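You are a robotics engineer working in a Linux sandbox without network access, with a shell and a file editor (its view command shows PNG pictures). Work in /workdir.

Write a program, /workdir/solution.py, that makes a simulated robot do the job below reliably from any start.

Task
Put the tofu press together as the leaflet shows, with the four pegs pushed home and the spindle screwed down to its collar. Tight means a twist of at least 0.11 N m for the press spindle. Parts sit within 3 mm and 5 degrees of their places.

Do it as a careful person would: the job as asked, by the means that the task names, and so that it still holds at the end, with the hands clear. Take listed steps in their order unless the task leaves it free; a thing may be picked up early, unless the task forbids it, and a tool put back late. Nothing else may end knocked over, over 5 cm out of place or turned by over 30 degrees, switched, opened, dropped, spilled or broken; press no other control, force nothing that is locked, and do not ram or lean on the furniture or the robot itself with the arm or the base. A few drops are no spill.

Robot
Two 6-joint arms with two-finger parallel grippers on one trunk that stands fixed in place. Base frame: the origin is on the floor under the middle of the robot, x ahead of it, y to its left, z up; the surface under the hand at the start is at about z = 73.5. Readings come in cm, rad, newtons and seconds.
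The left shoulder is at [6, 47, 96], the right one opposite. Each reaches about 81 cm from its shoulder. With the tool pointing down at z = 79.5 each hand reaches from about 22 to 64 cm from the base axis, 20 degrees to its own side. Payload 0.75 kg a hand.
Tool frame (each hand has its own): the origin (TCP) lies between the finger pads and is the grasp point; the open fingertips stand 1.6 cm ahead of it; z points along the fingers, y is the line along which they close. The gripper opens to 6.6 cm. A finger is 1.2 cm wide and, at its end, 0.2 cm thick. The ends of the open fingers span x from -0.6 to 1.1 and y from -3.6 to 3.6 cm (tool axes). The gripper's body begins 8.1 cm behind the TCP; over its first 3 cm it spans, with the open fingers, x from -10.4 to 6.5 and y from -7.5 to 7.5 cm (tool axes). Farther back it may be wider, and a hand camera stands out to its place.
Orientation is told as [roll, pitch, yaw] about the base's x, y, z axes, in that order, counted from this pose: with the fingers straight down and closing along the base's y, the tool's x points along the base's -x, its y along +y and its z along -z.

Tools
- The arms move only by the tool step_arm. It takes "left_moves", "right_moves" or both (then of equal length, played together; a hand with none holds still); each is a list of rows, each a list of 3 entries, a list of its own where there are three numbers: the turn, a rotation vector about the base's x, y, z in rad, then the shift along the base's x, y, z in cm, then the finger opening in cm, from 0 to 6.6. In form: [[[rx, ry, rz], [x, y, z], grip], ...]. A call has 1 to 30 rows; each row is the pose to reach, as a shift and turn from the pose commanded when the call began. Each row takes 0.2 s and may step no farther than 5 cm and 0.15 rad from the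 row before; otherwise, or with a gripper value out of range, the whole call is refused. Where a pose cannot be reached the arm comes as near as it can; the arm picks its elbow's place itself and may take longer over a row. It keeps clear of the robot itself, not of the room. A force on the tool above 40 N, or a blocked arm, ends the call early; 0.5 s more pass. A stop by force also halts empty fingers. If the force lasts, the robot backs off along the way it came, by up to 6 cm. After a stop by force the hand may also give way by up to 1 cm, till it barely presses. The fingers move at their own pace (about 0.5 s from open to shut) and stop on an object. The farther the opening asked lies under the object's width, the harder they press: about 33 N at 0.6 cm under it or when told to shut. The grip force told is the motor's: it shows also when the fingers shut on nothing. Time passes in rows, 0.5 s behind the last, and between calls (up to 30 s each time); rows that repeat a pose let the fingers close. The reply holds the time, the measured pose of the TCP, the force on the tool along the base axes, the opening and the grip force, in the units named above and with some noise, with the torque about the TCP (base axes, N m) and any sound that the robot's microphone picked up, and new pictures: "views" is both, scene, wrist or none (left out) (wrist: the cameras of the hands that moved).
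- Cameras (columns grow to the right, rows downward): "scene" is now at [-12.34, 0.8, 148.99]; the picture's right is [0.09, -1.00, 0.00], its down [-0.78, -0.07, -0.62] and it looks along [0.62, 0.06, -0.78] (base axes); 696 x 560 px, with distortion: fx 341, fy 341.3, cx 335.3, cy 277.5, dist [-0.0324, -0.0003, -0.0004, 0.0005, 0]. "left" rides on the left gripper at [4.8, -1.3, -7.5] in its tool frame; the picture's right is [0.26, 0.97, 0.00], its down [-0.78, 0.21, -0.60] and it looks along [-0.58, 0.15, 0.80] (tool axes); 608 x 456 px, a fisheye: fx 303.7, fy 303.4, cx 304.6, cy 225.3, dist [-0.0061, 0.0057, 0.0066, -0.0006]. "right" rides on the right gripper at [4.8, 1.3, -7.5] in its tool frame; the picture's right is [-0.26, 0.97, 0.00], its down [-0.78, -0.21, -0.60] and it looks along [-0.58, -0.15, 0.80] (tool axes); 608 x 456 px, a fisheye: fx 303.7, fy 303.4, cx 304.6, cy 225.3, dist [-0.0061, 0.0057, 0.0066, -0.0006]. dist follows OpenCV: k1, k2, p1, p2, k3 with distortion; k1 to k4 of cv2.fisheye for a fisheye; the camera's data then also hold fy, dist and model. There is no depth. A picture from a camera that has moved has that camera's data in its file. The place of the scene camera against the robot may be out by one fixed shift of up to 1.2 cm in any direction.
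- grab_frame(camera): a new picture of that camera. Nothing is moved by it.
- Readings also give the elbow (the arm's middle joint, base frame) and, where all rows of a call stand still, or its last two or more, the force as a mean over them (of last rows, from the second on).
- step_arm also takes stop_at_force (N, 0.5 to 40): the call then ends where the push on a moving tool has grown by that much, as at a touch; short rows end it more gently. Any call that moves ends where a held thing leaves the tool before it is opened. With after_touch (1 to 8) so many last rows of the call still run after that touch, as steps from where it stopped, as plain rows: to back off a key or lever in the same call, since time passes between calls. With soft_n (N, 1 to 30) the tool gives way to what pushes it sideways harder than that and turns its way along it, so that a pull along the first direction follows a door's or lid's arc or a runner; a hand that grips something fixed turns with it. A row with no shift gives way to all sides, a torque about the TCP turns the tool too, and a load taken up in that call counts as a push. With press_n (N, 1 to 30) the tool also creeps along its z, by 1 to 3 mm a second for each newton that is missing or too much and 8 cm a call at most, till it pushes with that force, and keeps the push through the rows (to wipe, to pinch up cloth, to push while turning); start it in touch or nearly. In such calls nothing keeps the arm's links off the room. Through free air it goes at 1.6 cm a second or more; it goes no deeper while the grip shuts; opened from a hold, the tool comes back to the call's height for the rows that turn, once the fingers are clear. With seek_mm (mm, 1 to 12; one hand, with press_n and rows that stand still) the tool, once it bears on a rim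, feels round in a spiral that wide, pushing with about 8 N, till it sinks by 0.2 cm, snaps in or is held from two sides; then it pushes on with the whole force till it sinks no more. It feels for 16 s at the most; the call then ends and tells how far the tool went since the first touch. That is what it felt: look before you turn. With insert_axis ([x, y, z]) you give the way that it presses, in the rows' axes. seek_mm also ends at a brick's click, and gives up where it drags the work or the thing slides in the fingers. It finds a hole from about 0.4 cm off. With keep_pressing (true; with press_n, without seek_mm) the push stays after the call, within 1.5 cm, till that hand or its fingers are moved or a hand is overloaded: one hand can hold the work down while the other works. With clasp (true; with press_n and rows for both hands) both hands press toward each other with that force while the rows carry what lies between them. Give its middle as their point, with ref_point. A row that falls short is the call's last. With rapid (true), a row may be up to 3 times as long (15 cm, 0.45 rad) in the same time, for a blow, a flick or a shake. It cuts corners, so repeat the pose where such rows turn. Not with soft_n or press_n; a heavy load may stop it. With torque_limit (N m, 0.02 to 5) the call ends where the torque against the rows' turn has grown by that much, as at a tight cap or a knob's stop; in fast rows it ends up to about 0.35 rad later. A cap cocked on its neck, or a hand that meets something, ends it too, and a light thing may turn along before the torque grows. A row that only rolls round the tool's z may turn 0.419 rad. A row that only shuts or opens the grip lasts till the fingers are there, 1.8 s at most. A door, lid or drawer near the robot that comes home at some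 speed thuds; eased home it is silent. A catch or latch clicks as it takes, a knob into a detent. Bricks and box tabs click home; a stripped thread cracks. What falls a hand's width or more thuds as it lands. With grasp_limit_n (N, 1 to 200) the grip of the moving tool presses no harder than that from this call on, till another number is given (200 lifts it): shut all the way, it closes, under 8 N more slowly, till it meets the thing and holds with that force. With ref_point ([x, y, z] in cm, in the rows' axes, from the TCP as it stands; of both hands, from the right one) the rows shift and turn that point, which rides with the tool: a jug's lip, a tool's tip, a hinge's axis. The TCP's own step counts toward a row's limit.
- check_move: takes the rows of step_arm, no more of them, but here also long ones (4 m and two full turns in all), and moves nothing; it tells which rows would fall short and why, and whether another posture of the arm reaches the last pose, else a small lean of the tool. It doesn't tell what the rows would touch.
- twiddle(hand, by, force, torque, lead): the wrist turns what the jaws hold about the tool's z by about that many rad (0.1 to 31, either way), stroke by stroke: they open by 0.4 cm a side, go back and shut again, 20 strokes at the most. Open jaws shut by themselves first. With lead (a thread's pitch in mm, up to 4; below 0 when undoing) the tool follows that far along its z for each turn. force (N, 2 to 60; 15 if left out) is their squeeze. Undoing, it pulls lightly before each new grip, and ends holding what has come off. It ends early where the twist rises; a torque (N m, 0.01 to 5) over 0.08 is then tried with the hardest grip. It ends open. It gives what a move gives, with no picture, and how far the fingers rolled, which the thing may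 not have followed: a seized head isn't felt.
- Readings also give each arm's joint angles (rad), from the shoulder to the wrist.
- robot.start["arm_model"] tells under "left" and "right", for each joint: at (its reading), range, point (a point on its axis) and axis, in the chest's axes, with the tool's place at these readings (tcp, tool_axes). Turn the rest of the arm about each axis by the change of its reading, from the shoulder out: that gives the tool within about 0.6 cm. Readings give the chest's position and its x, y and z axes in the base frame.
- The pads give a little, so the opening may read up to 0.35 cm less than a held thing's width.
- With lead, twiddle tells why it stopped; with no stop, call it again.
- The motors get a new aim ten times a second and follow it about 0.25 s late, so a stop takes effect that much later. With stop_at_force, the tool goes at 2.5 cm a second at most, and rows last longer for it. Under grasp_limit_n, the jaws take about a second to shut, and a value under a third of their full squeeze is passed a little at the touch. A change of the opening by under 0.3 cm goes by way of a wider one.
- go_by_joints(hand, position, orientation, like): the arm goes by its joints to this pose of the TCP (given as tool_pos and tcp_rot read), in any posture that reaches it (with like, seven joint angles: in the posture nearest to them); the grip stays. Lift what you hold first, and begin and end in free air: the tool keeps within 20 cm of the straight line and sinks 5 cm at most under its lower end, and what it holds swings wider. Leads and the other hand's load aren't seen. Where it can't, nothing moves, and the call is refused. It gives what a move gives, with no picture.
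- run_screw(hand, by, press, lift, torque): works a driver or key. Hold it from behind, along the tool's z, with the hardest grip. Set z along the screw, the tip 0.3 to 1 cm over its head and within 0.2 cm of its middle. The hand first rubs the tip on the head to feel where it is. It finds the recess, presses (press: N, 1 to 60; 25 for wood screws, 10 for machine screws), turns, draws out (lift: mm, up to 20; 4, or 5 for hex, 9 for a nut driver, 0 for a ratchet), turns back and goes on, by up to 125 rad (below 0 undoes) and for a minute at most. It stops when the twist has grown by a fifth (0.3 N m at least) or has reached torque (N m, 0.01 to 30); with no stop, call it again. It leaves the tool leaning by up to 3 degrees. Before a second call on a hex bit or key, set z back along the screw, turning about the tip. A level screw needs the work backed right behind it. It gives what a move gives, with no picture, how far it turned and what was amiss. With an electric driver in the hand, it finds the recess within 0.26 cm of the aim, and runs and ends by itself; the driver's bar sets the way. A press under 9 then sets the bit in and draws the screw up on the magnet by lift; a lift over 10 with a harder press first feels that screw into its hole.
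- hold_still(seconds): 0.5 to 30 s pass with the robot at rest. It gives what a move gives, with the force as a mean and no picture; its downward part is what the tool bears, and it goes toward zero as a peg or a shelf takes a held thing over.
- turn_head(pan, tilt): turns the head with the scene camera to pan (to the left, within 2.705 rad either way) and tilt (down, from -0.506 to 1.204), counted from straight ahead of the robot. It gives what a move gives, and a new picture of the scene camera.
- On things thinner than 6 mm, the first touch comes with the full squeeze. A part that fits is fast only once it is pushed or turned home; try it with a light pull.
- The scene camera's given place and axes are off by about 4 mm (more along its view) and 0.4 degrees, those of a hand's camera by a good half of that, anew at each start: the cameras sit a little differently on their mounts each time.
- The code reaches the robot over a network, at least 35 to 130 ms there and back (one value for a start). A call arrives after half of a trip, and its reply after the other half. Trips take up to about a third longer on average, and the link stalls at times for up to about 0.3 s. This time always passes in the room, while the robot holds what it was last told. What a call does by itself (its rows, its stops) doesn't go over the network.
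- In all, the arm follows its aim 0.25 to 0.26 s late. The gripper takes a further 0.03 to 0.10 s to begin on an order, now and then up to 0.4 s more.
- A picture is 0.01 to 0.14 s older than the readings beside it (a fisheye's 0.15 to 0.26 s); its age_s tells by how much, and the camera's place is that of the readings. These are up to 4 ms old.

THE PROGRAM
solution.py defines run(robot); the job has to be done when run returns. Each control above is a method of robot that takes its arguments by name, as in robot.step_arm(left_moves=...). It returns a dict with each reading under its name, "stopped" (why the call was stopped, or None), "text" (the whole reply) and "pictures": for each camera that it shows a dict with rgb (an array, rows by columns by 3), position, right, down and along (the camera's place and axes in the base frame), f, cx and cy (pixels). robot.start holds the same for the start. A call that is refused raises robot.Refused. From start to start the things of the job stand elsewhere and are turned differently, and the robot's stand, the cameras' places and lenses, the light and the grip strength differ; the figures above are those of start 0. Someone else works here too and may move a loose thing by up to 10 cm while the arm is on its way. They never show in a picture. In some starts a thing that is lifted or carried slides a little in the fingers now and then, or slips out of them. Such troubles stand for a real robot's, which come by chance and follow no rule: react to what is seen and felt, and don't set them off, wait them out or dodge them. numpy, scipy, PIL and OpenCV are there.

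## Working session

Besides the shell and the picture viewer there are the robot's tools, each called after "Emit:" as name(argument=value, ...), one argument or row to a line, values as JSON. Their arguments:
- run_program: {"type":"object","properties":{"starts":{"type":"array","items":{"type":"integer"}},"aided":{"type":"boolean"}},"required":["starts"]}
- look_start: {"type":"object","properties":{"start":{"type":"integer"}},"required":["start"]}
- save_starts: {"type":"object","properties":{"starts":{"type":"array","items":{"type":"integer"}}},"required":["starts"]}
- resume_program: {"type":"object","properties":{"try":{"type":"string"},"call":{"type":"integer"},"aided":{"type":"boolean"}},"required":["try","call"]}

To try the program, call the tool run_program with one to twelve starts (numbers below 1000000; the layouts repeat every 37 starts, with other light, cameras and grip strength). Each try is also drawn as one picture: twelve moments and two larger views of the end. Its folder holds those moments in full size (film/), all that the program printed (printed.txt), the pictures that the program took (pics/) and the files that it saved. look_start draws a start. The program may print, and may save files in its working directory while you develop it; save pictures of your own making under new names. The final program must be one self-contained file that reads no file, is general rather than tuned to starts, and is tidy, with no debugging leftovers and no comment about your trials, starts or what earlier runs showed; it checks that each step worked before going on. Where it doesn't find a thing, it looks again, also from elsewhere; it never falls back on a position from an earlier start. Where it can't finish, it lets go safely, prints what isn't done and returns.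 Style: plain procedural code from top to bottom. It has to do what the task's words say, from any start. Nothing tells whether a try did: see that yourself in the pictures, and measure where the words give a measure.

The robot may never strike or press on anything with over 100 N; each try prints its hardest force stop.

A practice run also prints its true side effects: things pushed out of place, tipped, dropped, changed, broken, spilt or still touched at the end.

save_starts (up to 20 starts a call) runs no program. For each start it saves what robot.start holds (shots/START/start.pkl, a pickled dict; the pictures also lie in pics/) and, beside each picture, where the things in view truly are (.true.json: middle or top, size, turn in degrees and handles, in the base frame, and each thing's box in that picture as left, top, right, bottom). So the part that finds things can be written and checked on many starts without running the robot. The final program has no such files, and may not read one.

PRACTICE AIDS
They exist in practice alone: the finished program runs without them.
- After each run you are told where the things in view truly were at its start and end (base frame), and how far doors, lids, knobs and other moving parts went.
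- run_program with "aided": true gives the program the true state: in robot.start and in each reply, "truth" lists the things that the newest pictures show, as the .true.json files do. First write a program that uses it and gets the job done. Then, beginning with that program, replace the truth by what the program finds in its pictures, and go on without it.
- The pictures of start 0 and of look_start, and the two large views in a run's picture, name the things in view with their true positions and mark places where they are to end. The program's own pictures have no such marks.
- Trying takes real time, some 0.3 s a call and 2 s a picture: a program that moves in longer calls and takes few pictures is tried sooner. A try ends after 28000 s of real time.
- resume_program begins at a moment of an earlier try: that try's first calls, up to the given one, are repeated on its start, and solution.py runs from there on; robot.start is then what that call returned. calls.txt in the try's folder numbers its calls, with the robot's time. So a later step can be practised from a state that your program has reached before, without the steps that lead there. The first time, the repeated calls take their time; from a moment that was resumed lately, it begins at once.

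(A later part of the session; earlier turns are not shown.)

```bash
cd /workdir && cat src/45_search* src/50_plan*
```

```text
# ---------------------------------------------------------------- finding things by colour

FLAT = np.array([1, 1, 0, 0, 0, 1])
RESTING = np.array([0.6, 0.6, 0.04, 0.01, 0.01, 0.15])


def likeness(picture):
    """Per pixel and material, how well the colour suits, from 0 to 1."""
    red, green, blue = np.log(255 * picture["linear"] ** (1 / 2.2) + 6).transpose(2, 0, 1)
    colour = np.dstack([red - blue, red - green, green - 4.8])
    mat = (colour < (-0.27, -0.11, 1)).all(2) & (green > 4.1)
    if mat.sum() > 1500:
        colour -= np.median(colour[mat], 0) - COLOURS[BLUE]
    near = np.exp(-0.5 * norm((colour[:, :, None] - np.float32(COLOURS)) / np.float32([0.22, 0.1, 0.6])) ** 2)
    wood = np.clip((colour[..., :1] + colour[..., 1:2] - 0.1) / 0.2, 0, 1)
    suits = np.where(np.arange(len(COLOURS)) >= PALE, wood, 1 - wood) * (0.55 + 0.45 * near)
    suits[..., UNKNOWN] = 0.75
    return suits


def coarse_rays(picture):
    """The rays through every third pixel."""
    height, width = picture["rgb"].shape[:2]
    pixels = grid(np.arange(1.0, height + 1, 3), np.arange(1.0, width + 1, 3))[:, None, ::-1].copy()
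    lens = np.array([[picture["f"], 0, picture["cx"]], [0, picture["fy"], picture["cy"]], [0, 0, 1]])
    straighten = cv2.fisheye.undistortPoints if picture["model"] == "fisheye" else cv2.undistortPoints
    flat = straighten(pixels, lens, np.array(picture["dist"], float))[:, 0]
    return unit(np.c_[flat, np.ones(len(flat))])


def evidence(picture, names):
    """What the named bodies and the arms explain of a picture: depth and material per coarse ray."""
    if "suits" not in picture:
        rays = coarse_rays(picture)
        arms = np.concatenate([arm_depth(picture["balls"], some) for some in np.array_split(rays, 8)])
        picture.update(suits=likeness(picture), rays=rays, arms=arms)
    view = camera_pose(picture)
    depth, material = picture["arms"], np.full(len(picture["arms"]), UNKNOWN)
    if names:
        solids = solids_in(view, names)
        distance, face = cast(solids, picture["rays"])
        depth, material = np.minimum(depth, distance), np.where(distance < depth, solids["material"][face // 3], UNKNOWN)
    return picture, inv(view), depth, material


def support(views, points, materials):
    """How much better the pictures are explained with these points, and how many of them they show."""
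    gain = shown = 0
    for picture, into_camera, depth, explained in views:
        local = at(into_camera, points)
        pixels = project(picture, local)
        visible = in_frame(picture, local, pixels)
        column, row = np.moveaxis(np.rint(pixels * visible[..., None]).astype(int), -1, 0)
        ray = row // 3 * -(-picture["rgb"].shape[1] // 3) + column // 3
        visible &= norm(local) < depth[ray] + 0.3
        better = picture["suits"][row, column, materials] - picture["suits"][row, column, explained[ray]]
        gain, shown = gain + (better * visible).mean(-1), shown + visible.mean(-1)
    return gain, shown


def jiggle(poses, spread):
    """Poses moved at random along and about the base's axes."""
    centre = shift(poses[:, :3, 3])
    return centre @ from_step(RANDOM.normal(size=(len(poses), 6)) * spread) @ inv(centre) @ poses


def climb(score, poses, spread, rounds=4):
    """The best-scoring pose near the given ones."""
    for k in range(rounds):
        best = poses[np.argsort(-score(poses))[:8]]
        poses = np.concatenate([best, jiggle(np.repeat(best, 12, 0), np.multiply(spread, 0.65 ** k))])
    return poses[np.argmax(score(poses))]


def resting_poses(name, any_way):
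    """How a part may rest at the mat's origin: as laid out, or also as it may have fallen."""
    kind, body, poses = PARTS[name], model(name), []
    for rotation in KINDS[kind][2][:None if any_way or kind in ("block", "spindle") else 1]:
        middle = at(rotation, body["cloud"]).mean(0)
        poses.append(shift((-middle[X], -middle[Y], -at(rotation, body["points"])[:, Z].min())) @ rotation)
    if kind == "peg":
        poses.append(shift((0, 3.4, 1.7)) @ turn(X, PI / 2))
    return poses


def search(name, pictures, any_way=False):
    """The pose on the mat at which a part best explains what the others leave; None if none does."""
    body, mat = model(name), pose_of("mat")
    views = [evidence(picture, [other for other in bodies() if other != name]) for picture in pictures]

    def score(poses, count=160):
        return support(views, at(poses, body["cloud"][:count]), body["cloud_material"][:count])[0]

    spots, found = mat @ shift(grid(np.arange(-30, 32, 0.9), np.arange(-48, 49, 0.9), [0])), []
    for rest in resting_poses(name, any_way):
        spun = at(turns(10) @ rest, body["cloud"][:10, None])[:, 0] * [0.4, 0.4, 1]
        likely = spots[np.argsort(-support(views, at(spots, spun), body["cloud_material"][:10])[0])[:200]]
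        headings = turns(20)[:20 // min(KINDS[PARTS[name]][1], 20) if rest[Z, Z] > 0.99 else 20]
        poses = (likely[:, None] @ headings @ rest).reshape(-1, 4, 4)
        found.append(climb(score, poses[np.argsort(-score(poses, 30))[:100]], RESTING * FLAT))
    best = found[np.argmax(score(np.array(found)) * np.r_[1.15, np.ones(len(found) - 1)])]
    gain, shown = support(views, at(best, body["cloud"]), body["cloud_material"])
    if name in PARENT and gain < score(pose_of(name)) + 0.25:
        return None
    return best if gain > max(0.2, 0.3 * shown) else None


def fit_from(pictures, name, starts, shown=None):
    """Set a node to that of the starting poses from which its edges match best."""
    before, trials = remember(), []
    for pose in starts:
        LOCAL[name] = inv(pose_of(PARENT[name])) @ pose
        seen, share = fit(pictures, [shown or name], (9, 3))[shown or name]
        trials.append((share * seen / (seen + 4), LOCAL[name]))
        restore(before)
    quality, LOCAL[name] = max(trials, key=lambda trial: trial[0])
    return quality


def find(name, pictures, any_way=False):
    """Search for a loose part and match its edges."""
    pose = search(name, pictures, any_way)
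    if pose is None:
        return False
    exact = abs(pose[Z, Z]) > 0.99 and not PARTS[name].endswith("side")
    put(name, "mat", pose, RESTING + (0 if exact else np.array([0, 0, 0.2, 0.03, 0.03, 0])))
    spins = {"upright": turns(12)[:6], "spindle": turns(18)[:3]}.get(PARTS[name], [EYE])
    fit_from(pictures, name, pose @ spins)
    return True


def find_in_rack(name, pictures):
    """Look for a part in the free slots of its rack."""
    body, views = model(name), [evidence(picture, bodies()) for picture in pictures]
    for slot in RACK_SLOTS.get(PARTS[name], []):
        pose = pose_of("mat") @ slot
        gain, shown = support(views, at(pose, body["cloud"]), body["cloud_material"])
        if gain > 0.25 * shown and all(norm(pose_of(other)[:3, 3] - pose[:3, 3]) > 2 for other in bodies()):
            put(name, "mat", pose, [0.2, 0.1, 0.06, 0.015, 0.015, 0.02])
            return True
    return False


def find_mat(picture):
    body, views = model("mat"), [evidence(picture, [])]
    points = grid(np.linspace(-27.5, 27.5, 18), np.linspace(-44.5, 44.5, 28), [0])
    poses = shift(grid(np.arange(40, 80, 3), np.arange(-24, 25, 3), [TABLE_HEIGHT - body["points"][:, Z].min()]))
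    pose = climb(lambda some: support(views, at(some, points), BLUE)[0], poses, [2, 2, 0, 0, 0, 0.06], 6)
    put("mat", None, pose, [2, 2, 0.3, 0.002, 0.002, 0.03])
    return fit([picture], ["mat"], (14, 12, 6, 3))["mat"][1] > 0.4


def find_hand(hand, picture):
    """Learn how a hand's camera sits, by its fingers, and where the hand truly is, by the parts."""
    camera = hand + " camera"
    fit_from([picture], camera, jiggle(np.tile(pose_of(camera), (24, 1, 1)), [0.2] * 3 + [0] * 3), hand)
    fit([picture], [hand], (3,))
    _, into_camera, arms, unknown = evidence(picture, [])
    view, tool = camera_pose(picture), pose_of(hand)
    solids = solids_in(view, bodies())
    depth, face = cast(solids, picture["rays"])
    materials = solids["material"][face // 3]
    wooden = np.nonzero(face // 3 >= len(model("mat")["half"]))[0]
    k = np.concatenate([RANDOM.permutation(group)[:300] for group in (wooden, np.nonzero(materials == BLUE)[0])])
    points = at(view, picture["rays"][k] * depth[k, None])
    views = [(picture, into_camera, arms, unknown)]

    def score(poses):
        gain, shown = support(views, at(tool @ inv(poses), points), materials[k])
        return (gain - 0.02) / (shown + 0.03)

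    spread = np.array([0.7] * 3 + [0.05] * 3)
    best = climb(score, jiggle(np.tile(tool, (1200, 1, 1)), spread), spread / 2, 6)
    constrain(hand, "mat", inv(pose_of("mat")) @ best, [0.7] * 3 + [0.015] * 3)
    fit([picture], bodies(), (16, 12, 6, 3))


def pin(picture):
    """Fix a picture's camera to the mat, so that it can be used after the camera has moved on."""
    picture.update(offset=inv(pose_of("mat")) @ camera_pose(picture), node="mat")
    return picture


# ---------------------------------------------------------------- clearance and routes

FAR = 3.0
STANDOFF = 5.0
WIDE = 6.6
JOINT_PACE = np.array([1.5, 1.5, 1.3, 1.0, 1.0, 1.0])


def body_distance(name, points):
    """Signed distance from points, in a body's axes, to the body."""
    body, least = model(name), np.full(points.shape[:-1], 1e3)
    for into_solid, half, is_round in zip(inv(body["frames"]), body["half"], body["round"]):
        local = np.abs(at(into_solid, points))
        if is_round:
            local[..., X], local[..., Y] = norm(local[..., :2]), 0
        beyond = local - half
        least = np.minimum(least, norm(np.maximum(beyond, 0)) + np.minimum(beyond.max(-1), 0))
    return least


def balls_gap(centres, radii, others, other_radii):
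    """Per ball, the gap to the nearest of the other balls."""
    squared = norm(centres)[..., None] ** 2 + norm(others) ** 2 - 2 * centres @ others.T
    return (np.sqrt(np.abs(squared)) - other_radii).min(-1) - radii


def clearance(hand, q, opening, skip=None, other=None, load=None):
    """The least gap, up to FAR, between an arm at many postures and the bodies.

    One body may be skipped, the other arm may be taken in at given postures, and a load (a
    part's pose in the tool's axes) makes the skipped part ride along.
    """
    centres, radii = arm_balls(hand, q, opening)
    if load is not None:
        points = at(tool_pose(hand, q) @ load, model(skip)["points"][::4])
        centres, radii = np.concatenate([centres, points], -2), np.r_[radii, np.zeros(points.shape[-2])]
    radii = np.broadcast_to(radii, centres.shape[:-1])
    gap = np.minimum(FAR, np.maximum(centres[..., X] - 17, centres[..., Z] - 84) - radii)
    for name in bodies():
        if name != skip:
            local, edge = at(inv(pose_of(name)), centres), model(name)["points"]
            near = (norm(local - np.clip(local, edge.min(0), edge.max(0))) < radii + FAR) | (name == "mat")
            gap[near] = np.minimum(gap[near], body_distance(name, local[near]) - radii[near])
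    for other_q in [] if other is None else other:
        others, other_radii = arm_balls(OTHER[hand], other_q, ARMS[OTHER[hand]]["width"])
        near = norm(centres - np.clip(centres, others.min(0), others.max(0))) < radii + FAR + 4
        gap[near] = np.minimum(gap[near], balls_gap(centres[near], radii[near], others, other_radii))
    return gap.min(-1)


def room(hand, q, opening, other=None):
    """The clearance of a hand and what it holds, with the other arm where it stands."""
    name = held_by(hand)
    other = [posture(OTHER[hand])] if other is None else other
    return clearance(hand, q, opening, name, other, LOCAL[name] if name else None)


def route(hand, goal, opening):
    """Postures through which an arm gets clear of everything to a goal; None if none are found."""
    ends = np.array([posture(hand), goal])
    end_gaps = room(hand, ends, opening)

    def is_clear(q):
        away = 8 * norm((q[:, None] - ends) * JOINT_PACE)
        return room(hand, q, opening) > np.minimum(1.8, (np.minimum(end_gaps, 1.2) - 0.45 + away / 4).min(1))

    raised = joints_for(hand, shift(grid([0], [0], (4, 8, 14)))[:, None] @ tool_pose(hand, ends)).reshape(-1, 6)
    between = ends[0] + RANDOM.uniform(-0.1, 1.1, (60, 1)) * (ends[1] - ends[0])
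    between += RANDOM.normal([0, -0.2, 0, 0, 0, 0], [0.15, 0.2, 0.25, 0.15, 0.25, 0.15], between.shape)
    nodes = np.clip(np.vstack([raised, ends - [0, 0.25, 0, 0, 0, 0], between]), JOINT_LOW, JOINT_HIGH)
    nodes = np.vstack([ends, nodes[is_clear(nodes)]])
    lengths, checked = norm((nodes[:, None] - nodes) * JOINT_PACE) + 0.1, set()
    for _ in range(150):
        previous = dijkstra(lengths, indices=1, return_predecessors=True)[1]
        if previous[0] < 0:
            break
        path = [0]
        while path[-1] != 1:
            path.append(previous[path[-1]])
        for a, b in zip(path, path[1:]):
            if (a, b) not in checked and not is_clear(np.linspace(nodes[a], nodes[b], int(20 * lengths[a, b]))).all():
                lengths[a, b] = lengths[b, a] = np.inf
                break
            checked.add((a, b))
        else:
            return nodes[path]
    return None


# ---------------------------------------------------------------- grasps

PAD = (0.3, 0.0, 0.6)
# Per kind: the point between the pads, the axis along which they close, the width, and a penalty.
GRIPS = {
    "upright": [((0, 0, z), axis, 2 if axis == Y else 3 if z < SHOULDER_Z else 1.8, abs(z - 9) / 10)
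                for z in (4.5, 8.5, 11.5, 15) for axis in (X, Y)],
    "slat": [((0, y, z), X, 4.6, y / 5 + z - 1.2) for y in (0, 1.4, 2.7) for z in (1.25, 1.5)],
    "long side": [((x, 0, 4.6), Y, 1.1, x / 8) for x in (0, 2.3, 4.6)] + [((2, 0.7, 3), Z, 6, 3)],
    "short side": [((x, 0, 4.8), Y, 1.1, x / 8) for x in (0, 2.3, 4.6)] + [((2, 0.7, 3), Z, 6, 3)],
    "lid": [((x, 0, 4.1), Y, 2.8, x / 5) for x in (0, 1.9)] + [((0, 0, 4.2), X, 6, 1.5)]
           + [((4.9, 0, 0.55), Z, 1.1, 2), ((0, 3.4, 0.55), Z, 1.1, 2)],
    "beam": [((x, 0, 1.35), Y, 3.6, x * x / 30) for x in (0, 2.5, 5, 8)] + [((3, 0.6, 1.1), Z, 2.2, 2)],
    "block": [((0, 0, z), Y, 3.6, abs(z - 2.5)) for z in (1.8, 2.5, 3.0)],
    "peg": [((0, 0, z), Y, 1.6, z - 5.8) for z in (5.8, 6.15)] + [((0, 0, z), Y, 0.8, 0.5) for z in (1.2, 3.0)],
    "spindle": [((0, 0, 7.6), Y, KNOB_FLATS, 0), ((0, 0, 5.7), Y, 2.7, 0.7), ((0, 0, 2.4), Y, 1.5, 0.7)],
}


def grasps_of(name):
    """Tool poses in a part's axes, per symmetry and grasp, with each grasp's width and penalty."""
    rows = []
    for point, axis, width, penalty in GRIPS[PARTS[name]]:
        closing = shift(point) @ (turn(Z, -PI / 2), EYE, turn(X, PI / 2))[axis]
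        tools = (closing @ turn(Y, np.arange(36) * PI / 18)[:, None] @ turns(2) @ inv(shift(PAD))).reshape(-1, 4, 4)
        centres, radii = hand_balls("left", width + 0.1)
        free = (body_distance(name, at(tools, centres)) > radii).all(1)
        rows += [(tool, width, penalty) for tool in tools[free]]
    tools, widths, penalties = (np.array(column) for column in zip(*rows))
    return symmetries(name)[:, None] @ tools, widths, penalties


GRASPS = {kind: grasps_of(name) for name, kind in PARTS.items() if kind in GRIPS}


def strain(q):
    """A penalty for postures near a stretched elbow, a straight wrist or a joint limit."""
    near = np.maximum(0, JOINT_LOW + 0.35 - q) ** 2 + np.maximum(0, q - JOINT_HIGH + 0.2) ** 2
    return 25 * near.sum(-1) + 0.05 * (np.abs(q[..., 3]) + np.abs(q[..., 5]))


def holding_costs(hand, name, poses, tools, widths):
    """The cost of holding a part by each grasp through the poses, gripping or letting go at the first."""
    reach = np.array([pose @ tools for pose in poses] + [poses[0] @ tools @ shift((0, 0, -d)) for d in (2.5, STANDOFF)])
    q, costs = joints_for(hand, reach), np.full(tools.shape[:-2], np.inf)
    able = (leeway(q).min(0) > 0.04) & (np.ptp(q, axis=0).max(-1) < 2.6) & (reach[0, ..., Z, Z] < 0.4)
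    if able.any():
        q, openings = q[:, able], np.broadcast_to(widths + 0.6, able.shape)[able]
        gaps = clearance(hand, q[0], openings, name)
        for some in q[1:]:
            free = gaps > 0.04
            gaps[free] = np.minimum(gaps[free], clearance(hand, some[free], openings[free], name))
        costs[able] = np.where(gaps > 0.04, strain(q).max(0) + 0.25 / (np.abs(gaps) + 0.1), np.inf)
    return costs


def picking_costs(hand, name):
    tools, widths, penalties = GRASPS[PARTS[name]]
    return holding_costs(hand, name, [pose_of(name), shift((0, 0, 4)) @ pose_of(name)], tools, widths) + penalties


def placing_costs(hand, name, job, tools, widths):
    goal = goal_of(job)
    poses = [goal, goal @ shift((0, 0, job["hover"]))]
    if job["kind"] == "spindle":
        poses += [goal @ shift((0, 0, 2)) @ turn(Z, way * PI / 6) for way in BOTH]
    return holding_costs(hand, name, poses, tools, widths)


def jaw_opening(hand, name, tool, width):
    """The widest opening with which a hand can come to a grasp or leave it."""
    q = joints_for(hand, tool @ shift(grid([0], [0], (0, -1.5, -3, -STANDOFF))))
    openings = np.minimum(WIDE, width + np.array([3, 2.2, 1.6, 1.1, 0.7]))
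    gaps = np.array([clearance(hand, q, opening, name, [posture(OTHER[hand])]).min() for opening in openings])
    return openings[np.argmax(gaps > min(0.5, gaps[-1] - 0.1))]


MEETINGS = (shift(grid((36, 44), (-10, 0, 10), (92, 100, 108)))[:, None]
            @ from_step(np.c_[np.zeros((150, 3)), Rotation.random(150, random_state=0).as_rotvec()])).reshape(-1, 4, 4)


def plan_handover(name, giver, given, given_width, taken, taken_width):
    """The cost and the part's pose for passing it from one grasp to another."""
    taker, backs = OTHER[giver], shift(grid([0], [0], (0, -2.5, -STANDOFF)))
    (centres, radii), (others, other_radii) = hand_balls(giver, given_width + 0.9), hand_balls(taker, taken_width + 0.9)
    gap = min(balls_gap(at(given @ backs, centres), radii, at(taken, others), other_radii).min(),
              balls_gap(at(taken @ backs, others), other_radii, at(given, centres), radii).min())
    if gap > 0.25:
        giving = joints_for(giver, MEETINGS @ given)
        poses, giving = MEETINGS[leeway(giving) > 0.25], giving[leeway(giving) > 0.25]
        taking = joints_for(taker, poses @ taken)
        costs = strain(giving) + strain(taking) + poses[:, Z, 3] / 30 - 3 + np.abs(poses[:, Y, 3]) / 100
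        for k in np.argsort(costs + 99 * (leeway(taking) < 0.25))[:25]:
            one, two = joints_for(giver, poses[k] @ given @ backs), joints_for(taker, poses[k] @ taken @ backs)
            if (leeway(np.vstack([one, two])).min() > 0.1
                    and clearance(giver, one, WIDE, name, load=inv(given)).min() > 2.5
                    and clearance(taker, two, WIDE, name).min() > 2.5):
                return costs[k] + 0.5 / gap, poses[k]
    return np.inf, None


def best_handover(name, giver, given, widths, costs, taking_costs):
    """The cheapest pair of a giver's and a taker's grasp: cost, both their indices, and the part's pose."""
    tools, taken_widths, _ = GRASPS[PARTS[name]]
    facing = np.einsum("ai,sgi->asg", given[:, :3, Z], tools[..., :3, Z])
    apart = norm(given[:, None, None, :3, 3] - tools[..., :3, 3])
    rough = costs[:, None, None] + taking_costs + 99 * (facing > 0.05 * apart + 0.1)
    rough = rough + 0.5 * facing + 2 / (apart + 0.3) + RANDOM.uniform(0, 1, rough.shape)
    best, tried = (np.inf, None, None, None), 0
    for a, s, g in zip(*np.unravel_index(np.argsort(rough, axis=None)[:600], rough.shape)):
        if rough[a, s, g] > 90 or tried > 12:
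            break
        cost, pose = plan_handover(name, giver, given[a], widths[a], tools[s, g], taken_widths[g])
        tried += cost < np.inf
        if cost + costs[a] + taking_costs[g] < best[0]:
            best = (cost + costs[a] + taking_costs[g], a, (s, g), pose)
    return best


def final_costs(hand, name, job):
    """Per grasp, the cost of placing a part with it."""
    tools, widths, penalties = GRASPS[PARTS[name]]
    return placing_costs(hand, name, job, tools, widths).min(0) + penalties


def plan_pick(job, names):
    """The part to fetch for a job, the hand, its grasp and the grasp's width."""
    tools, widths, _ = GRASPS[job["kind"]]
    placing = {hand: final_costs(hand, names[0], job) for hand in HANDS}
    picking = {(name, hand): picking_costs(hand, name) for name in names for hand in HANDS}
    options = []
    for (name, hand), costs in picking.items():
        for total in (costs + placing[hand], costs + 30):
            options.append((total.min(), name, hand, np.unravel_index(total.argmin(), total.shape)))
    for (name, hand), costs in sorted(picking.items(), key=lambda item: item[1].min()):
        if costs.min() + placing[OTHER[hand]].min() + 3 < min(option[0] for option in options):
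            order = np.argsort(costs + RANDOM.uniform(0, 1, costs.shape), axis=None)[:40]
            s, g = np.unravel_index(order, costs.shape)
            cost, a, _, _ = best_handover(name, hand, tools[s, g], widths[g], costs[s, g], placing[OTHER[hand]])
            if cost < np.inf:
                options.append((cost + 1.5, name, hand, (s[a], g[a])))
    cost, name, hand, (s, g) = min(options, key=lambda option: option[0])
    if cost == np.inf:
        raise RuntimeError(f"no hand can grip the {job['kind']}")
    return name, hand, tools[s, g], widths[g]


# ---------------------------------------------------------------- viewpoints

def plan_view(hand, groups, distances, tilts, other=None, across=None):
    """A posture from which a hand's camera shows most of each group of points; None if there is none.

    The other arm may go through the given postures; a view square to the given lines is preferred.
    """
    centre = np.mean([group.mean(0) for group in groups], 0)
    heading, tilt, roll, distance = grid(np.arange(24) * PI / 12, tilts, np.arange(12) * PI / 6, distances).T
    views = (shift(centre) @ turn(Z, heading) @ turn(Y, PI - tilt) @ turn(Z, roll)
             @ shift(np.outer(distance, (0, 0, -1))) @ turn(X, -0.33))
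    mount, now = LOCAL[hand + " camera"], posture(hand)
    q = joints_for(hand, views @ inv(mount))
    q = np.vstack([now, RANDOM.permutation(q[leeway(q) > 0.08])[:300]])
    q = q[room(hand, q, WIDE, other) > 2][:70]
    points, parts = np.vstack(groups), np.cumsum([len(group) for group in groups])[:-1]
    solids, other_now, scores = solids_in(EYE, bodies()), posture(OTHER[hand]), []
    for candidate, view in zip(q, tool_pose(hand, q) @ mount):
        local = at(inv(view), points)
        rays, balls = unit(local), arms_before(hand, view, {hand: candidate, OTHER[hand]: other_now})
        depth = np.minimum(cast(dict(solids, frames=inv(view) @ solids["frames"]), rays)[0], arm_depth(balls, rays))
        shown = (depth > norm(local) - 0.1) & (np.abs(rays[:, :2]) < (0.8, 0.64)).all(1) & (rays[:, Z] > 0.55)
        shown = shown * np.minimum(1, min(distances) / norm(local)) ** 2
        score = np.prod([some.mean() + 0.02 for some in np.split(shown, parts)]) ** (1 / len(groups))
        for line in [] if across is None else across:
            score *= 0.3 + norm(np.cross(unit(centre - view[:3, 3]), unit(line)))
        scores.append(np.log(score) - 0.05 * norm(candidate - now) - 0.15 * (candidate != now).any())
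    return q[np.argmax(scores)] if scores else None
```

```bash
cd /workdir && cat src/60_motion* src/65_look* src/70_task*
```

```text
# ---------------------------------------------------------------- moving

# A joint stands off its command by a sag, plus a band of friction against the way it last moved.
SAG = np.array([0, -0.010, -0.003, 0, -0.002, 0])
BAND = np.array([0.0045, 0.0125, 0.006, 0.003, 0.002, 0.005])


def begin_arms():
    for arm in ARMS.values():
        arm.update(command=arm["read"] + SAG, sag=SAG.copy(), band=BAND.copy(), way=np.zeros(6), grip=WIDE)


def take_readings(reply):
    """Bring the estimate up to a reply's readings, and notice a part that has left a hand."""
    for hand, arm in ARMS.items():
        read = read_joints(reply, hand)
        wander(hand, 1.5 * norm((read - arm["read"]) * JOINT_PACE))
        arm.update(read=read, width=reply[hand + "_grip_width"])
    for hand, arm in ARMS.items():
        name = held_by(hand)
        if name and arm["width"] < max(0.2, arm["holding"] - 1):
            del PARENT[name]
            raise RuntimeError(f"the {PARTS[name]} has slipped out of the {hand} hand")


def rows_for(hand, commands):
    """The rows of one call through joint commands."""
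    start, poses = tool_pose(hand, ARMS[hand]["command"]), tool_pose(hand, commands)
    turned = Rotation.from_matrix(poses[:, :3, :3] @ start[:3, :3].T).as_rotvec()
    return [[a, b, float(ARMS[hand]["grip"])] for a, b in zip(turned.tolist(), (poses - start)[:, :3, 3].tolist())]


def row_count(hand, start, end, stride, swing):
    """How many rows a straight move of the joints takes at a stride in cm and a swing in rad."""
    poses = tool_pose(hand, np.linspace(start, end, 9))
    steps = to_step(inv(poses[:-1]) @ poses[1:])
    return int(8 * max(norm(steps[:, :3]).max() / stride, norm(steps[:, 3:]).max() / swing)) + 1


def follow(robot, hand, path, touching=False, **options):
    """Move an arm through postures, a row each, leading every joint by its sag and its friction."""
    arm = ARMS[hand]
    last, way, commands = arm["read"], arm["way"], [arm["command"]]
    for wanted in np.array(path) - posture(hand) + arm["read"]:
        way, last = np.where(np.abs(wanted - last) > 0.0004, np.sign(wanted - last), way), wanted
        command = np.clip(wanted + arm["sag"] + arm["band"] * way, JOINT_LOW - 0.08, JOINT_HIGH + 0.03)
        commands += list(np.linspace(commands[-1], command, row_count(hand, commands[-1], command, 4.7, 0.14) + 1)[1:])
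    commands = np.array(commands[1:] + commands[-1:])
    short = norm(last - arm["read"]) < 0.15
    for first in range(0, len(commands), 30):
        some = commands[first:first + 30]
        reply = robot.step_arm(**{hand + "_moves": rows_for(hand, some)}, **options)
        arm["command"] = some[-1]
        if reply["stopped"] or "out of reach" in reply["text"]:
            arm.update(command=read_joints(reply, hand), way=np.zeros(6))
        take_readings(reply)
        if reply["stopped"] and not options:
            raise RuntimeError(f"the {hand} arm was stopped: {reply['stopped']}")
    if not touching and not reply["stopped"]:
        surprise = arm["command"] - arm["read"] - arm["sag"] - arm["band"] * way
        widen = 0.15 * surprise * short * (way * arm["way"] < 0)
        arm.update(band=np.clip(arm["band"] + widen * way, BAND / 3, 2.5 * BAND), sag=arm["sag"] + 0.8 * surprise - widen)
    arm["way"] = way
    return reply


def glide(robot, hand, tool, stride=1.2, **options):
    """Move the tool straight to a pose."""
    start = pose_of(hand)
    step = to_step(inv(start) @ tool)
    count = int(max(norm(step[:3]), 10 * norm(step[3:])) / stride) + 1
    path = joints_for(hand, start @ from_step(np.outer(np.arange(1, count + 1) / count, step)))
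    if leeway(path).min() < -0.07:
        raise RuntimeError(f"the {hand} arm cannot reach")
    return follow(robot, hand, path, **options)


def settle(robot, hand, tool, within, points=((0, 0, 1), (0, 0, -3), (0, 3, 0))):
    """Go to a pose, and correct until given points of the tool are read to be there."""
    for _ in range(4):
        if norm(at(pose_of(hand), np.array(points)) - at(tool, np.array(points))).max() < within:
            break
        glide(robot, hand, tool)


def rest(robot, hands=HANDS, rows=1):
    still = {hand + "_moves": rows_for(hand, np.tile(ARMS[hand]["command"], (rows, 1))) for hand in hands}
    take_readings(robot.step_arm(**still))


def set_grip(robot, hand, opening):
    ARMS[hand]["grip"] = opening
    rest(robot, [hand], 2)


def parking(hand):
    return np.array([-0.25 * SIDE[hand], -0.5, 1.7, 0, 1.7, 0])


def travel(robot, hand, goal, opening=WIDE):
    """Take an arm to a posture by a clear route, sending the other away if it is in the way."""
    arm, other = ARMS[hand], OTHER[hand]
    size = arm["width"] if held_by(hand) else max(opening, arm["width"])
    crowded = not held_by(other) and room(hand, goal, size) < min(1.5, room(hand, goal, size, []))
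    nodes = None if crowded else route(hand, goal, size)
    if nodes is None and not held_by(other) and norm(goal - parking(hand)) > 0:
        travel(robot, other, parking(other))
    for _ in range(2):
        nodes = route(hand, goal, size) if nodes is None else nodes
    if nodes is None:
        raise RuntimeError(f"the {hand} arm finds no clear way")
    path = [nodes[0]]
    for node in nodes[1:]:
        path += list(np.linspace(path[-1], node, row_count(hand, path[-1], node, 3.9, 0.125) + 1)[1:])
    if not held_by(hand):
        arm["grip"] = opening
    follow(robot, hand, [0.65 * path[0] + 0.35 * path[1], *path[1:-1], 0.3 * path[-2] + 0.7 * path[-1], path[-1]])


# ---------------------------------------------------------------- looking

SLIP = np.array([0.1, 0.01, 0.1, 0.003, 0.03, 0.003])
JOLT = np.array([0.1, 0.1, 0.1, 0.02, 0.02, 0.02])


def is_seen(quality, name):
    return name in quality and quality[name][0] > 10 and quality[name][1] > 0.5


def regain(name, pictures):
    """Find a part again that is not where it was thought to be."""
    pose, parent = pose_of(name), PARENT[name]
    if parent in HANDS:
        pad = pose_of(parent) @ shift(PAD)
        loosen(name, 3 * SLIP, pad)
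        starts = pad @ from_step(RANDOM.normal(size=(16, 6)) * 5 * SLIP) @ inv(pad) @ pose
    else:
        spread = RESTING if parent == "mat" else 3 * JOLT
        loosen(name, spread, shift(pose[:3, 3]))
        starts = jiggle(np.tile(pose, (8, 1, 1)), spread)
    if fit_from(pictures, name, [pose, *starts]) > 0.5:
        return True
    return parent == "mat" and find(name, pictures, True) and is_seen(fit(pictures, [name]), name)


def look(robot, cameras=HANDS):
    """Take pictures and correct the estimate by them; returns them and how well each body matched."""
    rest(robot)
    pictures = [prepare(robot.grab_frame(camera=camera)["pictures"][camera], camera) for camera in cameras]
    for hand in HANDS:
        wander(hand, 0.03)
        if held_by(hand):
            loosen(held_by(hand), SLIP, pose_of(hand) @ shift(PAD))
    for name in bodies()[1:]:
        loosen(name, JOLT / 12)
    before, changed = remember(), False
    quality = fit(pictures, bodies())
    for name in bodies()[1:]:
        if quality[name][0] > 20 and not is_seen(quality, name):
            fitted = remember()
            if regain(name, pictures):
                before[1][name], changed = LOCAL[name], True
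                before[2][SLOTS[name], SLOTS[name]] += np.diag(np.square(2 * JOLT))
            else:
                restore(fitted)
    if changed:
        restore(before)
        quality = fit(pictures, bodies())
    return [pin(picture) for picture in pictures], quality


def look_at(robot, hand, points, distance):
    """Look down on some points with a free hand."""
    q = plan_view(hand, [points], [distance, 1.2 * distance], (0.1, 0.35, 0.6, 0.85))
    if q is not None:
        travel(robot, hand, q)


def survey(robot, names, any_way):
    """Look the whole mat over, from above and with both hands, and find the named parts on it."""
    for hand in HANDS:
        travel(robot, hand, parking(hand))
    pictures = look(robot, ["scene"])[0]
    for hand, x, y in (("left", -10, 25), ("right", -12, -28), ("right", 8, -22), ("left", -4, 0)):
        patch = grid(np.linspace(-14, 14, 8), np.linspace(-18, 18, 10), [2]) + (x, y, 0)
        look_at(robot, hand, at(pose_of("mat"), patch), 36)
        pictures += look(robot, [hand])[0]
    for name in names:
        PARENT.pop(name, None)
    for name in names:
        if not find_in_rack(name, pictures) and not find(name, pictures, any_way):
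            find(name, pictures, True)
    fit(pictures, bodies())


def get_bearings(robot):
    """Find the mat and the large parts with the scene camera, and both hands by those."""
    for hand in HANDS:
        start = posture(hand)
        above = start - [0, 0.2, 0, 0, 0, 0]
        follow(robot, hand, [above, parking(hand)])
    for pan, tilt in ((0, 0.85), (0.15, 0.75), (-0.15, 0.95)):
        reply = robot.turn_head(pan=pan, tilt=tilt)
        take_readings(reply)
        for name in bodies():
            del PARENT[name]
        put("scene camera", None, stated_pose(reply["pictures"]["scene"]), [0.7] * 3 + [0.008] * 3)
        picture = prepare(reply["pictures"]["scene"], "scene")
        if find_mat(picture):
            for name in sorted(PARTS, reverse=True):
                find_in_rack(name, [picture])
            if find("bed", [picture]):
                break
    else:
        raise RuntimeError("the bed is not to be seen")
    for name in ("beam", "lid"):
        find(name, [picture])
    fit([picture], bodies())
    for hand in HANDS:
        look_at(robot, hand, at(pose_of("bed"), model("bed")["points"][::4]) + (0, 8 * SIDE[hand], 0), 42)
        rest(robot)
        find_hand(hand, prepare(robot.grab_frame(camera=hand)["pictures"][hand], hand))


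# ---------------------------------------------------------------- the leaflet

def job(label, kind, seat, depth, hover, tips, guides=()):
    """One part to fit.

    It goes in along its own -z to its seat in the bed's axes, from a height (hover) through one
    at which its tips meet their holes (depth). Guides are the earlier jobs whose parts it goes
    into or onto, one for each tip.
    """
    return dict(label=label, kind=kind, seat=seat, depth=depth, hover=hover, tips=np.array(tips, float), guides=guides)


def leaflet():
    ends, origin = (("left", -1), ("right", 1)), [(0, 0, 0)]
    jobs = [job(f"{end} upright", "upright", shift((a * SOCKET_X, 0, PLATE)), 3.6, 5.4, [(-1.5, 0, 0), (1.5, 0, 0)])
            for end, a in ends]
    jobs += [job(f"lower {end} peg", "peg", shift((a * SOCKET_X, PEG_SHANK - 1.84, PLATE + LOWER_HOLE)) @ turn(X, PI / 2),
                 PEG_SHANK, 6.2, origin) for end, a in ends]
    jobs += [job(f"{end} slat", "slat", shift((a * SLAT_X, 0, PLATE)), 1.05, 2.8, [(0, -2.2, 0), (0, 2.2, 0)])
             for end, a in ends]
    jobs += [job(f"{end} long side", "long side", shift((0, b * LONG_Y, PLATE)), 0.7, 3.2, [(-4.5, 0, 0), (4.5, 0, 0)])
             for end, b in (("far", 1), ("near", -1))]
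    jobs += [job(f"{end} short side", "short side", shift((a * SHORT_X, 0, PLATE)) @ turn(Z, PI / 2), 3.0, 7.5,
                 [(-LONG_Y, 0, 1.5), (LONG_Y, 0, 1.5)], ("near long side", "far long side")) for end, a in ends]
    jobs += [job("lid", "lid", shift((0, 0, PLATE + 1.6)), 4.4, 6.0, [(-5.8, 0, 0), (5.8, 0, 0)],
                 ("left short side", "right short side")),
             job("block", "block", shift((0, 0, PLATE + 5.8)), 1.0, 2.6, origin, ("lid",)),
             job("beam", "beam", shift((0, 0, PLATE + SHOULDER_Z)), 4.6, 6.2, [(-SOCKET_X, 0, 0), (SOCKET_X, 0, 0)],
                 ("left upright", "right upright"))]
    jobs += [job(f"upper {end} peg", "peg", shift((a * SOCKET_X, PEG_SHANK - 1, PLATE + UPPER_HOLE)) @ turn(X, PI / 2),
                 PEG_SHANK, 6.2, origin, (f"{end} upright",)) for end, a in ends]
    return jobs + [job("spindle", "spindle", shift((0, 0, PLATE + SHOULDER_Z + BEAM_TOP - COLLAR_Z)), COLLAR_Z, 6.7,
                       origin, ("beam",))]


JOBS = {entry["label"]: entry for entry in leaflet()}
FITTED = {}


def nearest_twin(name, pose):
    """Of the poses in which a part looks the same, the one nearest to how it is turned now."""
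    twins = pose @ symmetries(name)
    return twins[np.argmax((twins[:, :3, :3] * pose_of(name)[:3, :3]).sum((1, 2)))]


def seat_of(job):
    """A job's seat in the base frame, with the bed's y pointing away from the robot."""
    bed = pose_of("bed")
    return bed @ turn(Z, PI * (bed[X, Y] < 0)) @ job["seat"]


def goal_of(job):
    """A job's seat, shifted and turned by as much as its guides stand off theirs."""
    seat, tips, moved = seat_of(job), job["tips"], []
    for tip, label in zip(tips, job["guides"]):
        name = FITTED[label]
        moved.append(at(inv(seat) @ pose_of(name) @ inv(nearest_twin(name, seat_of(JOBS[label]))) @ seat, tip[None])[0])
    if not moved:
        return seat
    span = moved[-1] - moved[0]
    return seat @ shift(np.mean(moved - tips, 0) * [1, 1, len(moved) == 1]) @ turn(Z, np.arctan2(span[Y], span[X]))


def misfit(name, job):
    """How high a part stands over its goal, how far its tips are off sideways, and how far it leans."""
    error = inv(nearest_twin(name, goal_of(job))) @ pose_of(name)
    off = at(error, job["tips"]) - job["tips"]
    return off[:, Z].mean(), norm(off[:, :2]).max(), np.arccos(min(1, error[Z, Z]))


def is_home(name, job):
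    height, aside, lean = misfit(name, job)
    return -0.5 < height < (COLLAR_Z - THREAD_Z + 0.5 if job["kind"] == "spindle" else 0.2) and aside < 0.3 and lean < 0.07


# ---------------------------------------------------------------- handling parts

def grip(robot, hand, name, grasp, width):
    """Shut the fingers on a part and check that they have it."""
    set_grip(robot, hand, 0)
    pad = pose_of(hand) @ shift(PAD)
    loosen(name, [0.08, 0.3, 0.08, 0.1, 0.02, 0.1], pad)
    if not width - 0.6 < ARMS[hand]["width"] < width + 0.3:
        raise RuntimeError(f"the {hand} hand missed the {PARTS[name]}")
    ARMS[hand]["holding"] = width
    attach(name, hand)
    slid = to_step(LOCAL[name] @ grasp) * [1, 0, 1, 0, 1, 0]
    constrain(hand, name, grasp @ inv(from_step(slid)), [9, 0.04, 9, 0.015, 9, 0.015])


def take(robot, hand, name, grasp, width):
    """Come up to a part, make sure that it is still there, and grip it."""
    planned = pose_of(name) @ grasp
    cameras = HANDS if PARENT[name] in HANDS else [hand]
    travel(robot, hand, joints_for(hand, planned @ shift((0, 0, -STANDOFF))), jaw_opening(hand, name, planned, width))
    if not is_seen(look(robot, cameras)[1], name) and PARENT[name] not in HANDS:
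        del PARENT[name]
        raise RuntimeError(f"the {PARTS[name]} is no longer where it was")
    moved = to_step(inv(planned) @ pose_of(name) @ grasp)
    if norm(moved[:3]) > 1.2 or norm(moved[3:]) > 0.25:
        raise RuntimeError(f"the {PARTS[name]} has moved")
    settle(robot, hand, pose_of(name) @ grasp @ shift((0, 0, -3.3)), 0.2)
    settle(robot, hand, pose_of(name) @ grasp @ shift((0, 0, -0.6)), 0.3)
    look(robot, cameras)
    if norm(to_step(inv(pose_of(hand)) @ pose_of(name) @ grasp)[:3]) > 1.6:
        raise RuntimeError(f"the {PARTS[name]} has moved")
    settle(robot, hand, pose_of(name) @ grasp, 0.1)
    grip(robot, hand, name, grasp, width)


def back_off(robot, hand, name):
    """Open the fingers round a part and draw the hand back along them."""
    set_grip(robot, hand, jaw_opening(hand, name, pose_of(hand), ARMS[hand]["holding"]))
    glide(robot, hand, pose_of(hand) @ shift((0, 0, -STANDOFF)))


def lift(robot, hand):
    """Raise a hand straight up until it and its load are well clear."""
    tools = shift(grid([0], [0], np.arange(2, 13))) @ pose_of(hand)
    q = joints_for(hand, tools)
    gaps = np.minimum(2, room(hand, q, ARMS[hand]["width"])) - 9 * np.cumsum(leeway(q) < 0)
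    glide(robot, hand, tools[np.argmax(gaps - 0.03 * np.arange(len(q)))])


def hand_over(robot, name, job):
    """Pass a part to the other hand, in a grasp that suits the job if there is one."""
    giver, (tools, widths, penalties) = PARENT[name], GRASPS[PARTS[name]]
    costs = np.minimum(final_costs(OTHER[giver], name, job), penalties + 20)
    _, _, taken, pose = best_handover(name, giver, inv(LOCAL[name])[None], [ARMS[giver]["holding"]], np.zeros(1), costs)
    if pose is None:
        raise RuntimeError(f"the {PARTS[name]} cannot be handed over")
    travel(robot, giver, joints_for(giver, pose @ inv(LOCAL[name])))
    take(robot, OTHER[giver], name, tools[taken], widths[taken[1]])
    back_off(robot, giver, name)


def tool_at(name, job, height):
    """The tool's pose that holds a part at a height over its goal."""
    return nearest_twin(name, goal_of(job)) @ shift((0, 0, height)) @ inv(LOCAL[name])


def watch(robot, name, job):
    """Bring the free hand's camera to where it sees a part meet its place."""
    hand = PARENT[name]
    tips, mouth = at(pose_of(name), job["tips"]), at(goal_of(job), job["tips"] + (0, 0, job["depth"]))
    own = at(pose_of(name), model(name)["points"])
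    press = np.vstack([at(pose_of(other), model(other)["points"]) for other in ["bed", *FITTED.values()]])
    groups = [points[np.argsort(norm(points - spot))[:count]] for points, spots, count in
              ((own, tips, 50), (press, mouth, 80)) for spot in spots]
    seated = tool_at(name, job, 0)
    sweep = joints_for(hand, np.array([pose_of(hand), seated, seated @ shift((0, 0, -STANDOFF))]))
    lines = [mouth.mean(0) - pose_of(hand + " camera")[:3, 3]]
    q = plan_view(OTHER[hand], groups, (16, 20, 25, 32), (0.4, 0.65, 0.9, 1.15), sweep, lines)
    travel(robot, OTHER[hand], parking(OTHER[hand]) if q is None else q)


def line_up(robot, name, job):
    """Hold a part just over the mouth of its place, as exactly as the cameras can tell."""
    hand = PARENT[name]
    for _ in range(4):
        settle(robot, hand, tool_at(name, job, job["depth"] + 0.3), 0.05, at(LOCAL[name], job["tips"]))
        look(robot)
        if misfit(name, job)[1] < 0.05:
            break


def push_in(robot, name, job):
    """Lower a part in short steps until it is home or stops following."""
    hand, aim, looked = PARENT[name], misfit(name, job)[0], False
    floor = COLLAR_Z - THREAD_Z - 0.6 if job["kind"] == "spindle" else -0.3
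    while aim > floor and misfit(name, job)[0] - aim < 0.6:
        aim = max(floor, aim - (0.8 if looked else 0.3))
        glide(robot, hand, tool_at(name, job, aim), 0.4, touching=True)
        if aim < job["depth"] - 0.5 and not looked:
            looked = True
            loosen("bed", JOLT * FLAT)
            look(robot)
    loosen("bed", JOLT * FLAT)
    look(robot)
    return is_home(name, job)


def place(robot, name, job, goal):
    """Carry a part to its place, push it home and let go."""
    hand = PARENT[name]
    travel(robot, hand, joints_for(hand, goal @ shift((0, 0, job["hover"])) @ inv(LOCAL[name])))
    watch(robot, name, job)
    look(robot)
    for _ in range(4):
        line_up(robot, name, job)
        if push_in(robot, name, job):
            break
    else:
        raise RuntimeError(f"the {job['label']} does not go in")
    glide(robot, hand, pose_of(hand), touching=True)
    attach(name, "bed")
    back_off(robot, hand, name)
    loosen(name, JOLT)
    loosen("bed", JOLT * FLAT)
    look(robot)


def fit_part(robot, job):
    """Take a job's next step from how things stand; True once its part is seen to be home."""
    spare = [name for name in PARTS if PARTS[name] == job["kind"] and name not in FITTED.values()]
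    known = [name for name in spare if name in PARENT]
    held = [name for name in known if PARENT[name] in HANDS]
    home = [name for name in known if name not in held and is_home(name, job)]
    if home:
        FITTED[job["label"]] = home[0]
    elif held:
        name, hand = held[0], PARENT[held[0]]
        costs = placing_costs(hand, name, job, symmetries(name) @ inv(LOCAL[name]), ARMS[hand]["holding"])
        if costs.min() < np.inf:
            place(robot, name, job, goal_of(job) @ symmetries(name)[costs.argmin()])
        else:
            hand_over(robot, name, job)
    elif known:
        name, hand, grasp, width = plan_pick(job, known)
        take(robot, hand, name, grasp, width)
        lift(robot, hand)
    else:
        survey(robot, [name for name in PARTS if name not in PARENT], True)
    return bool(home)


def tighten(robot):
    return True


def run(robot):
    begin_estimate(robot.start)
    begin_arms()
    FITTED.clear()
    get_bearings(robot)
    survey(robot, [name for name in PARTS if name not in PARENT], False)
    assemble(robot)


def assemble(robot):
    for job in JOBS.values():
        if job["label"] not in FITTED and not do_job(robot, job):
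            print("Not done:", job["label"])
            return


def do_job(robot, job):
    setbacks = 0
    for _ in range(20):
        try:
            if fit_part(robot, job):
                return True
        except RuntimeError as setback:
            print(f"{job['label']}: {setback}")
            setbacks += 1
            if setbacks > 2:
                break
    return False
```

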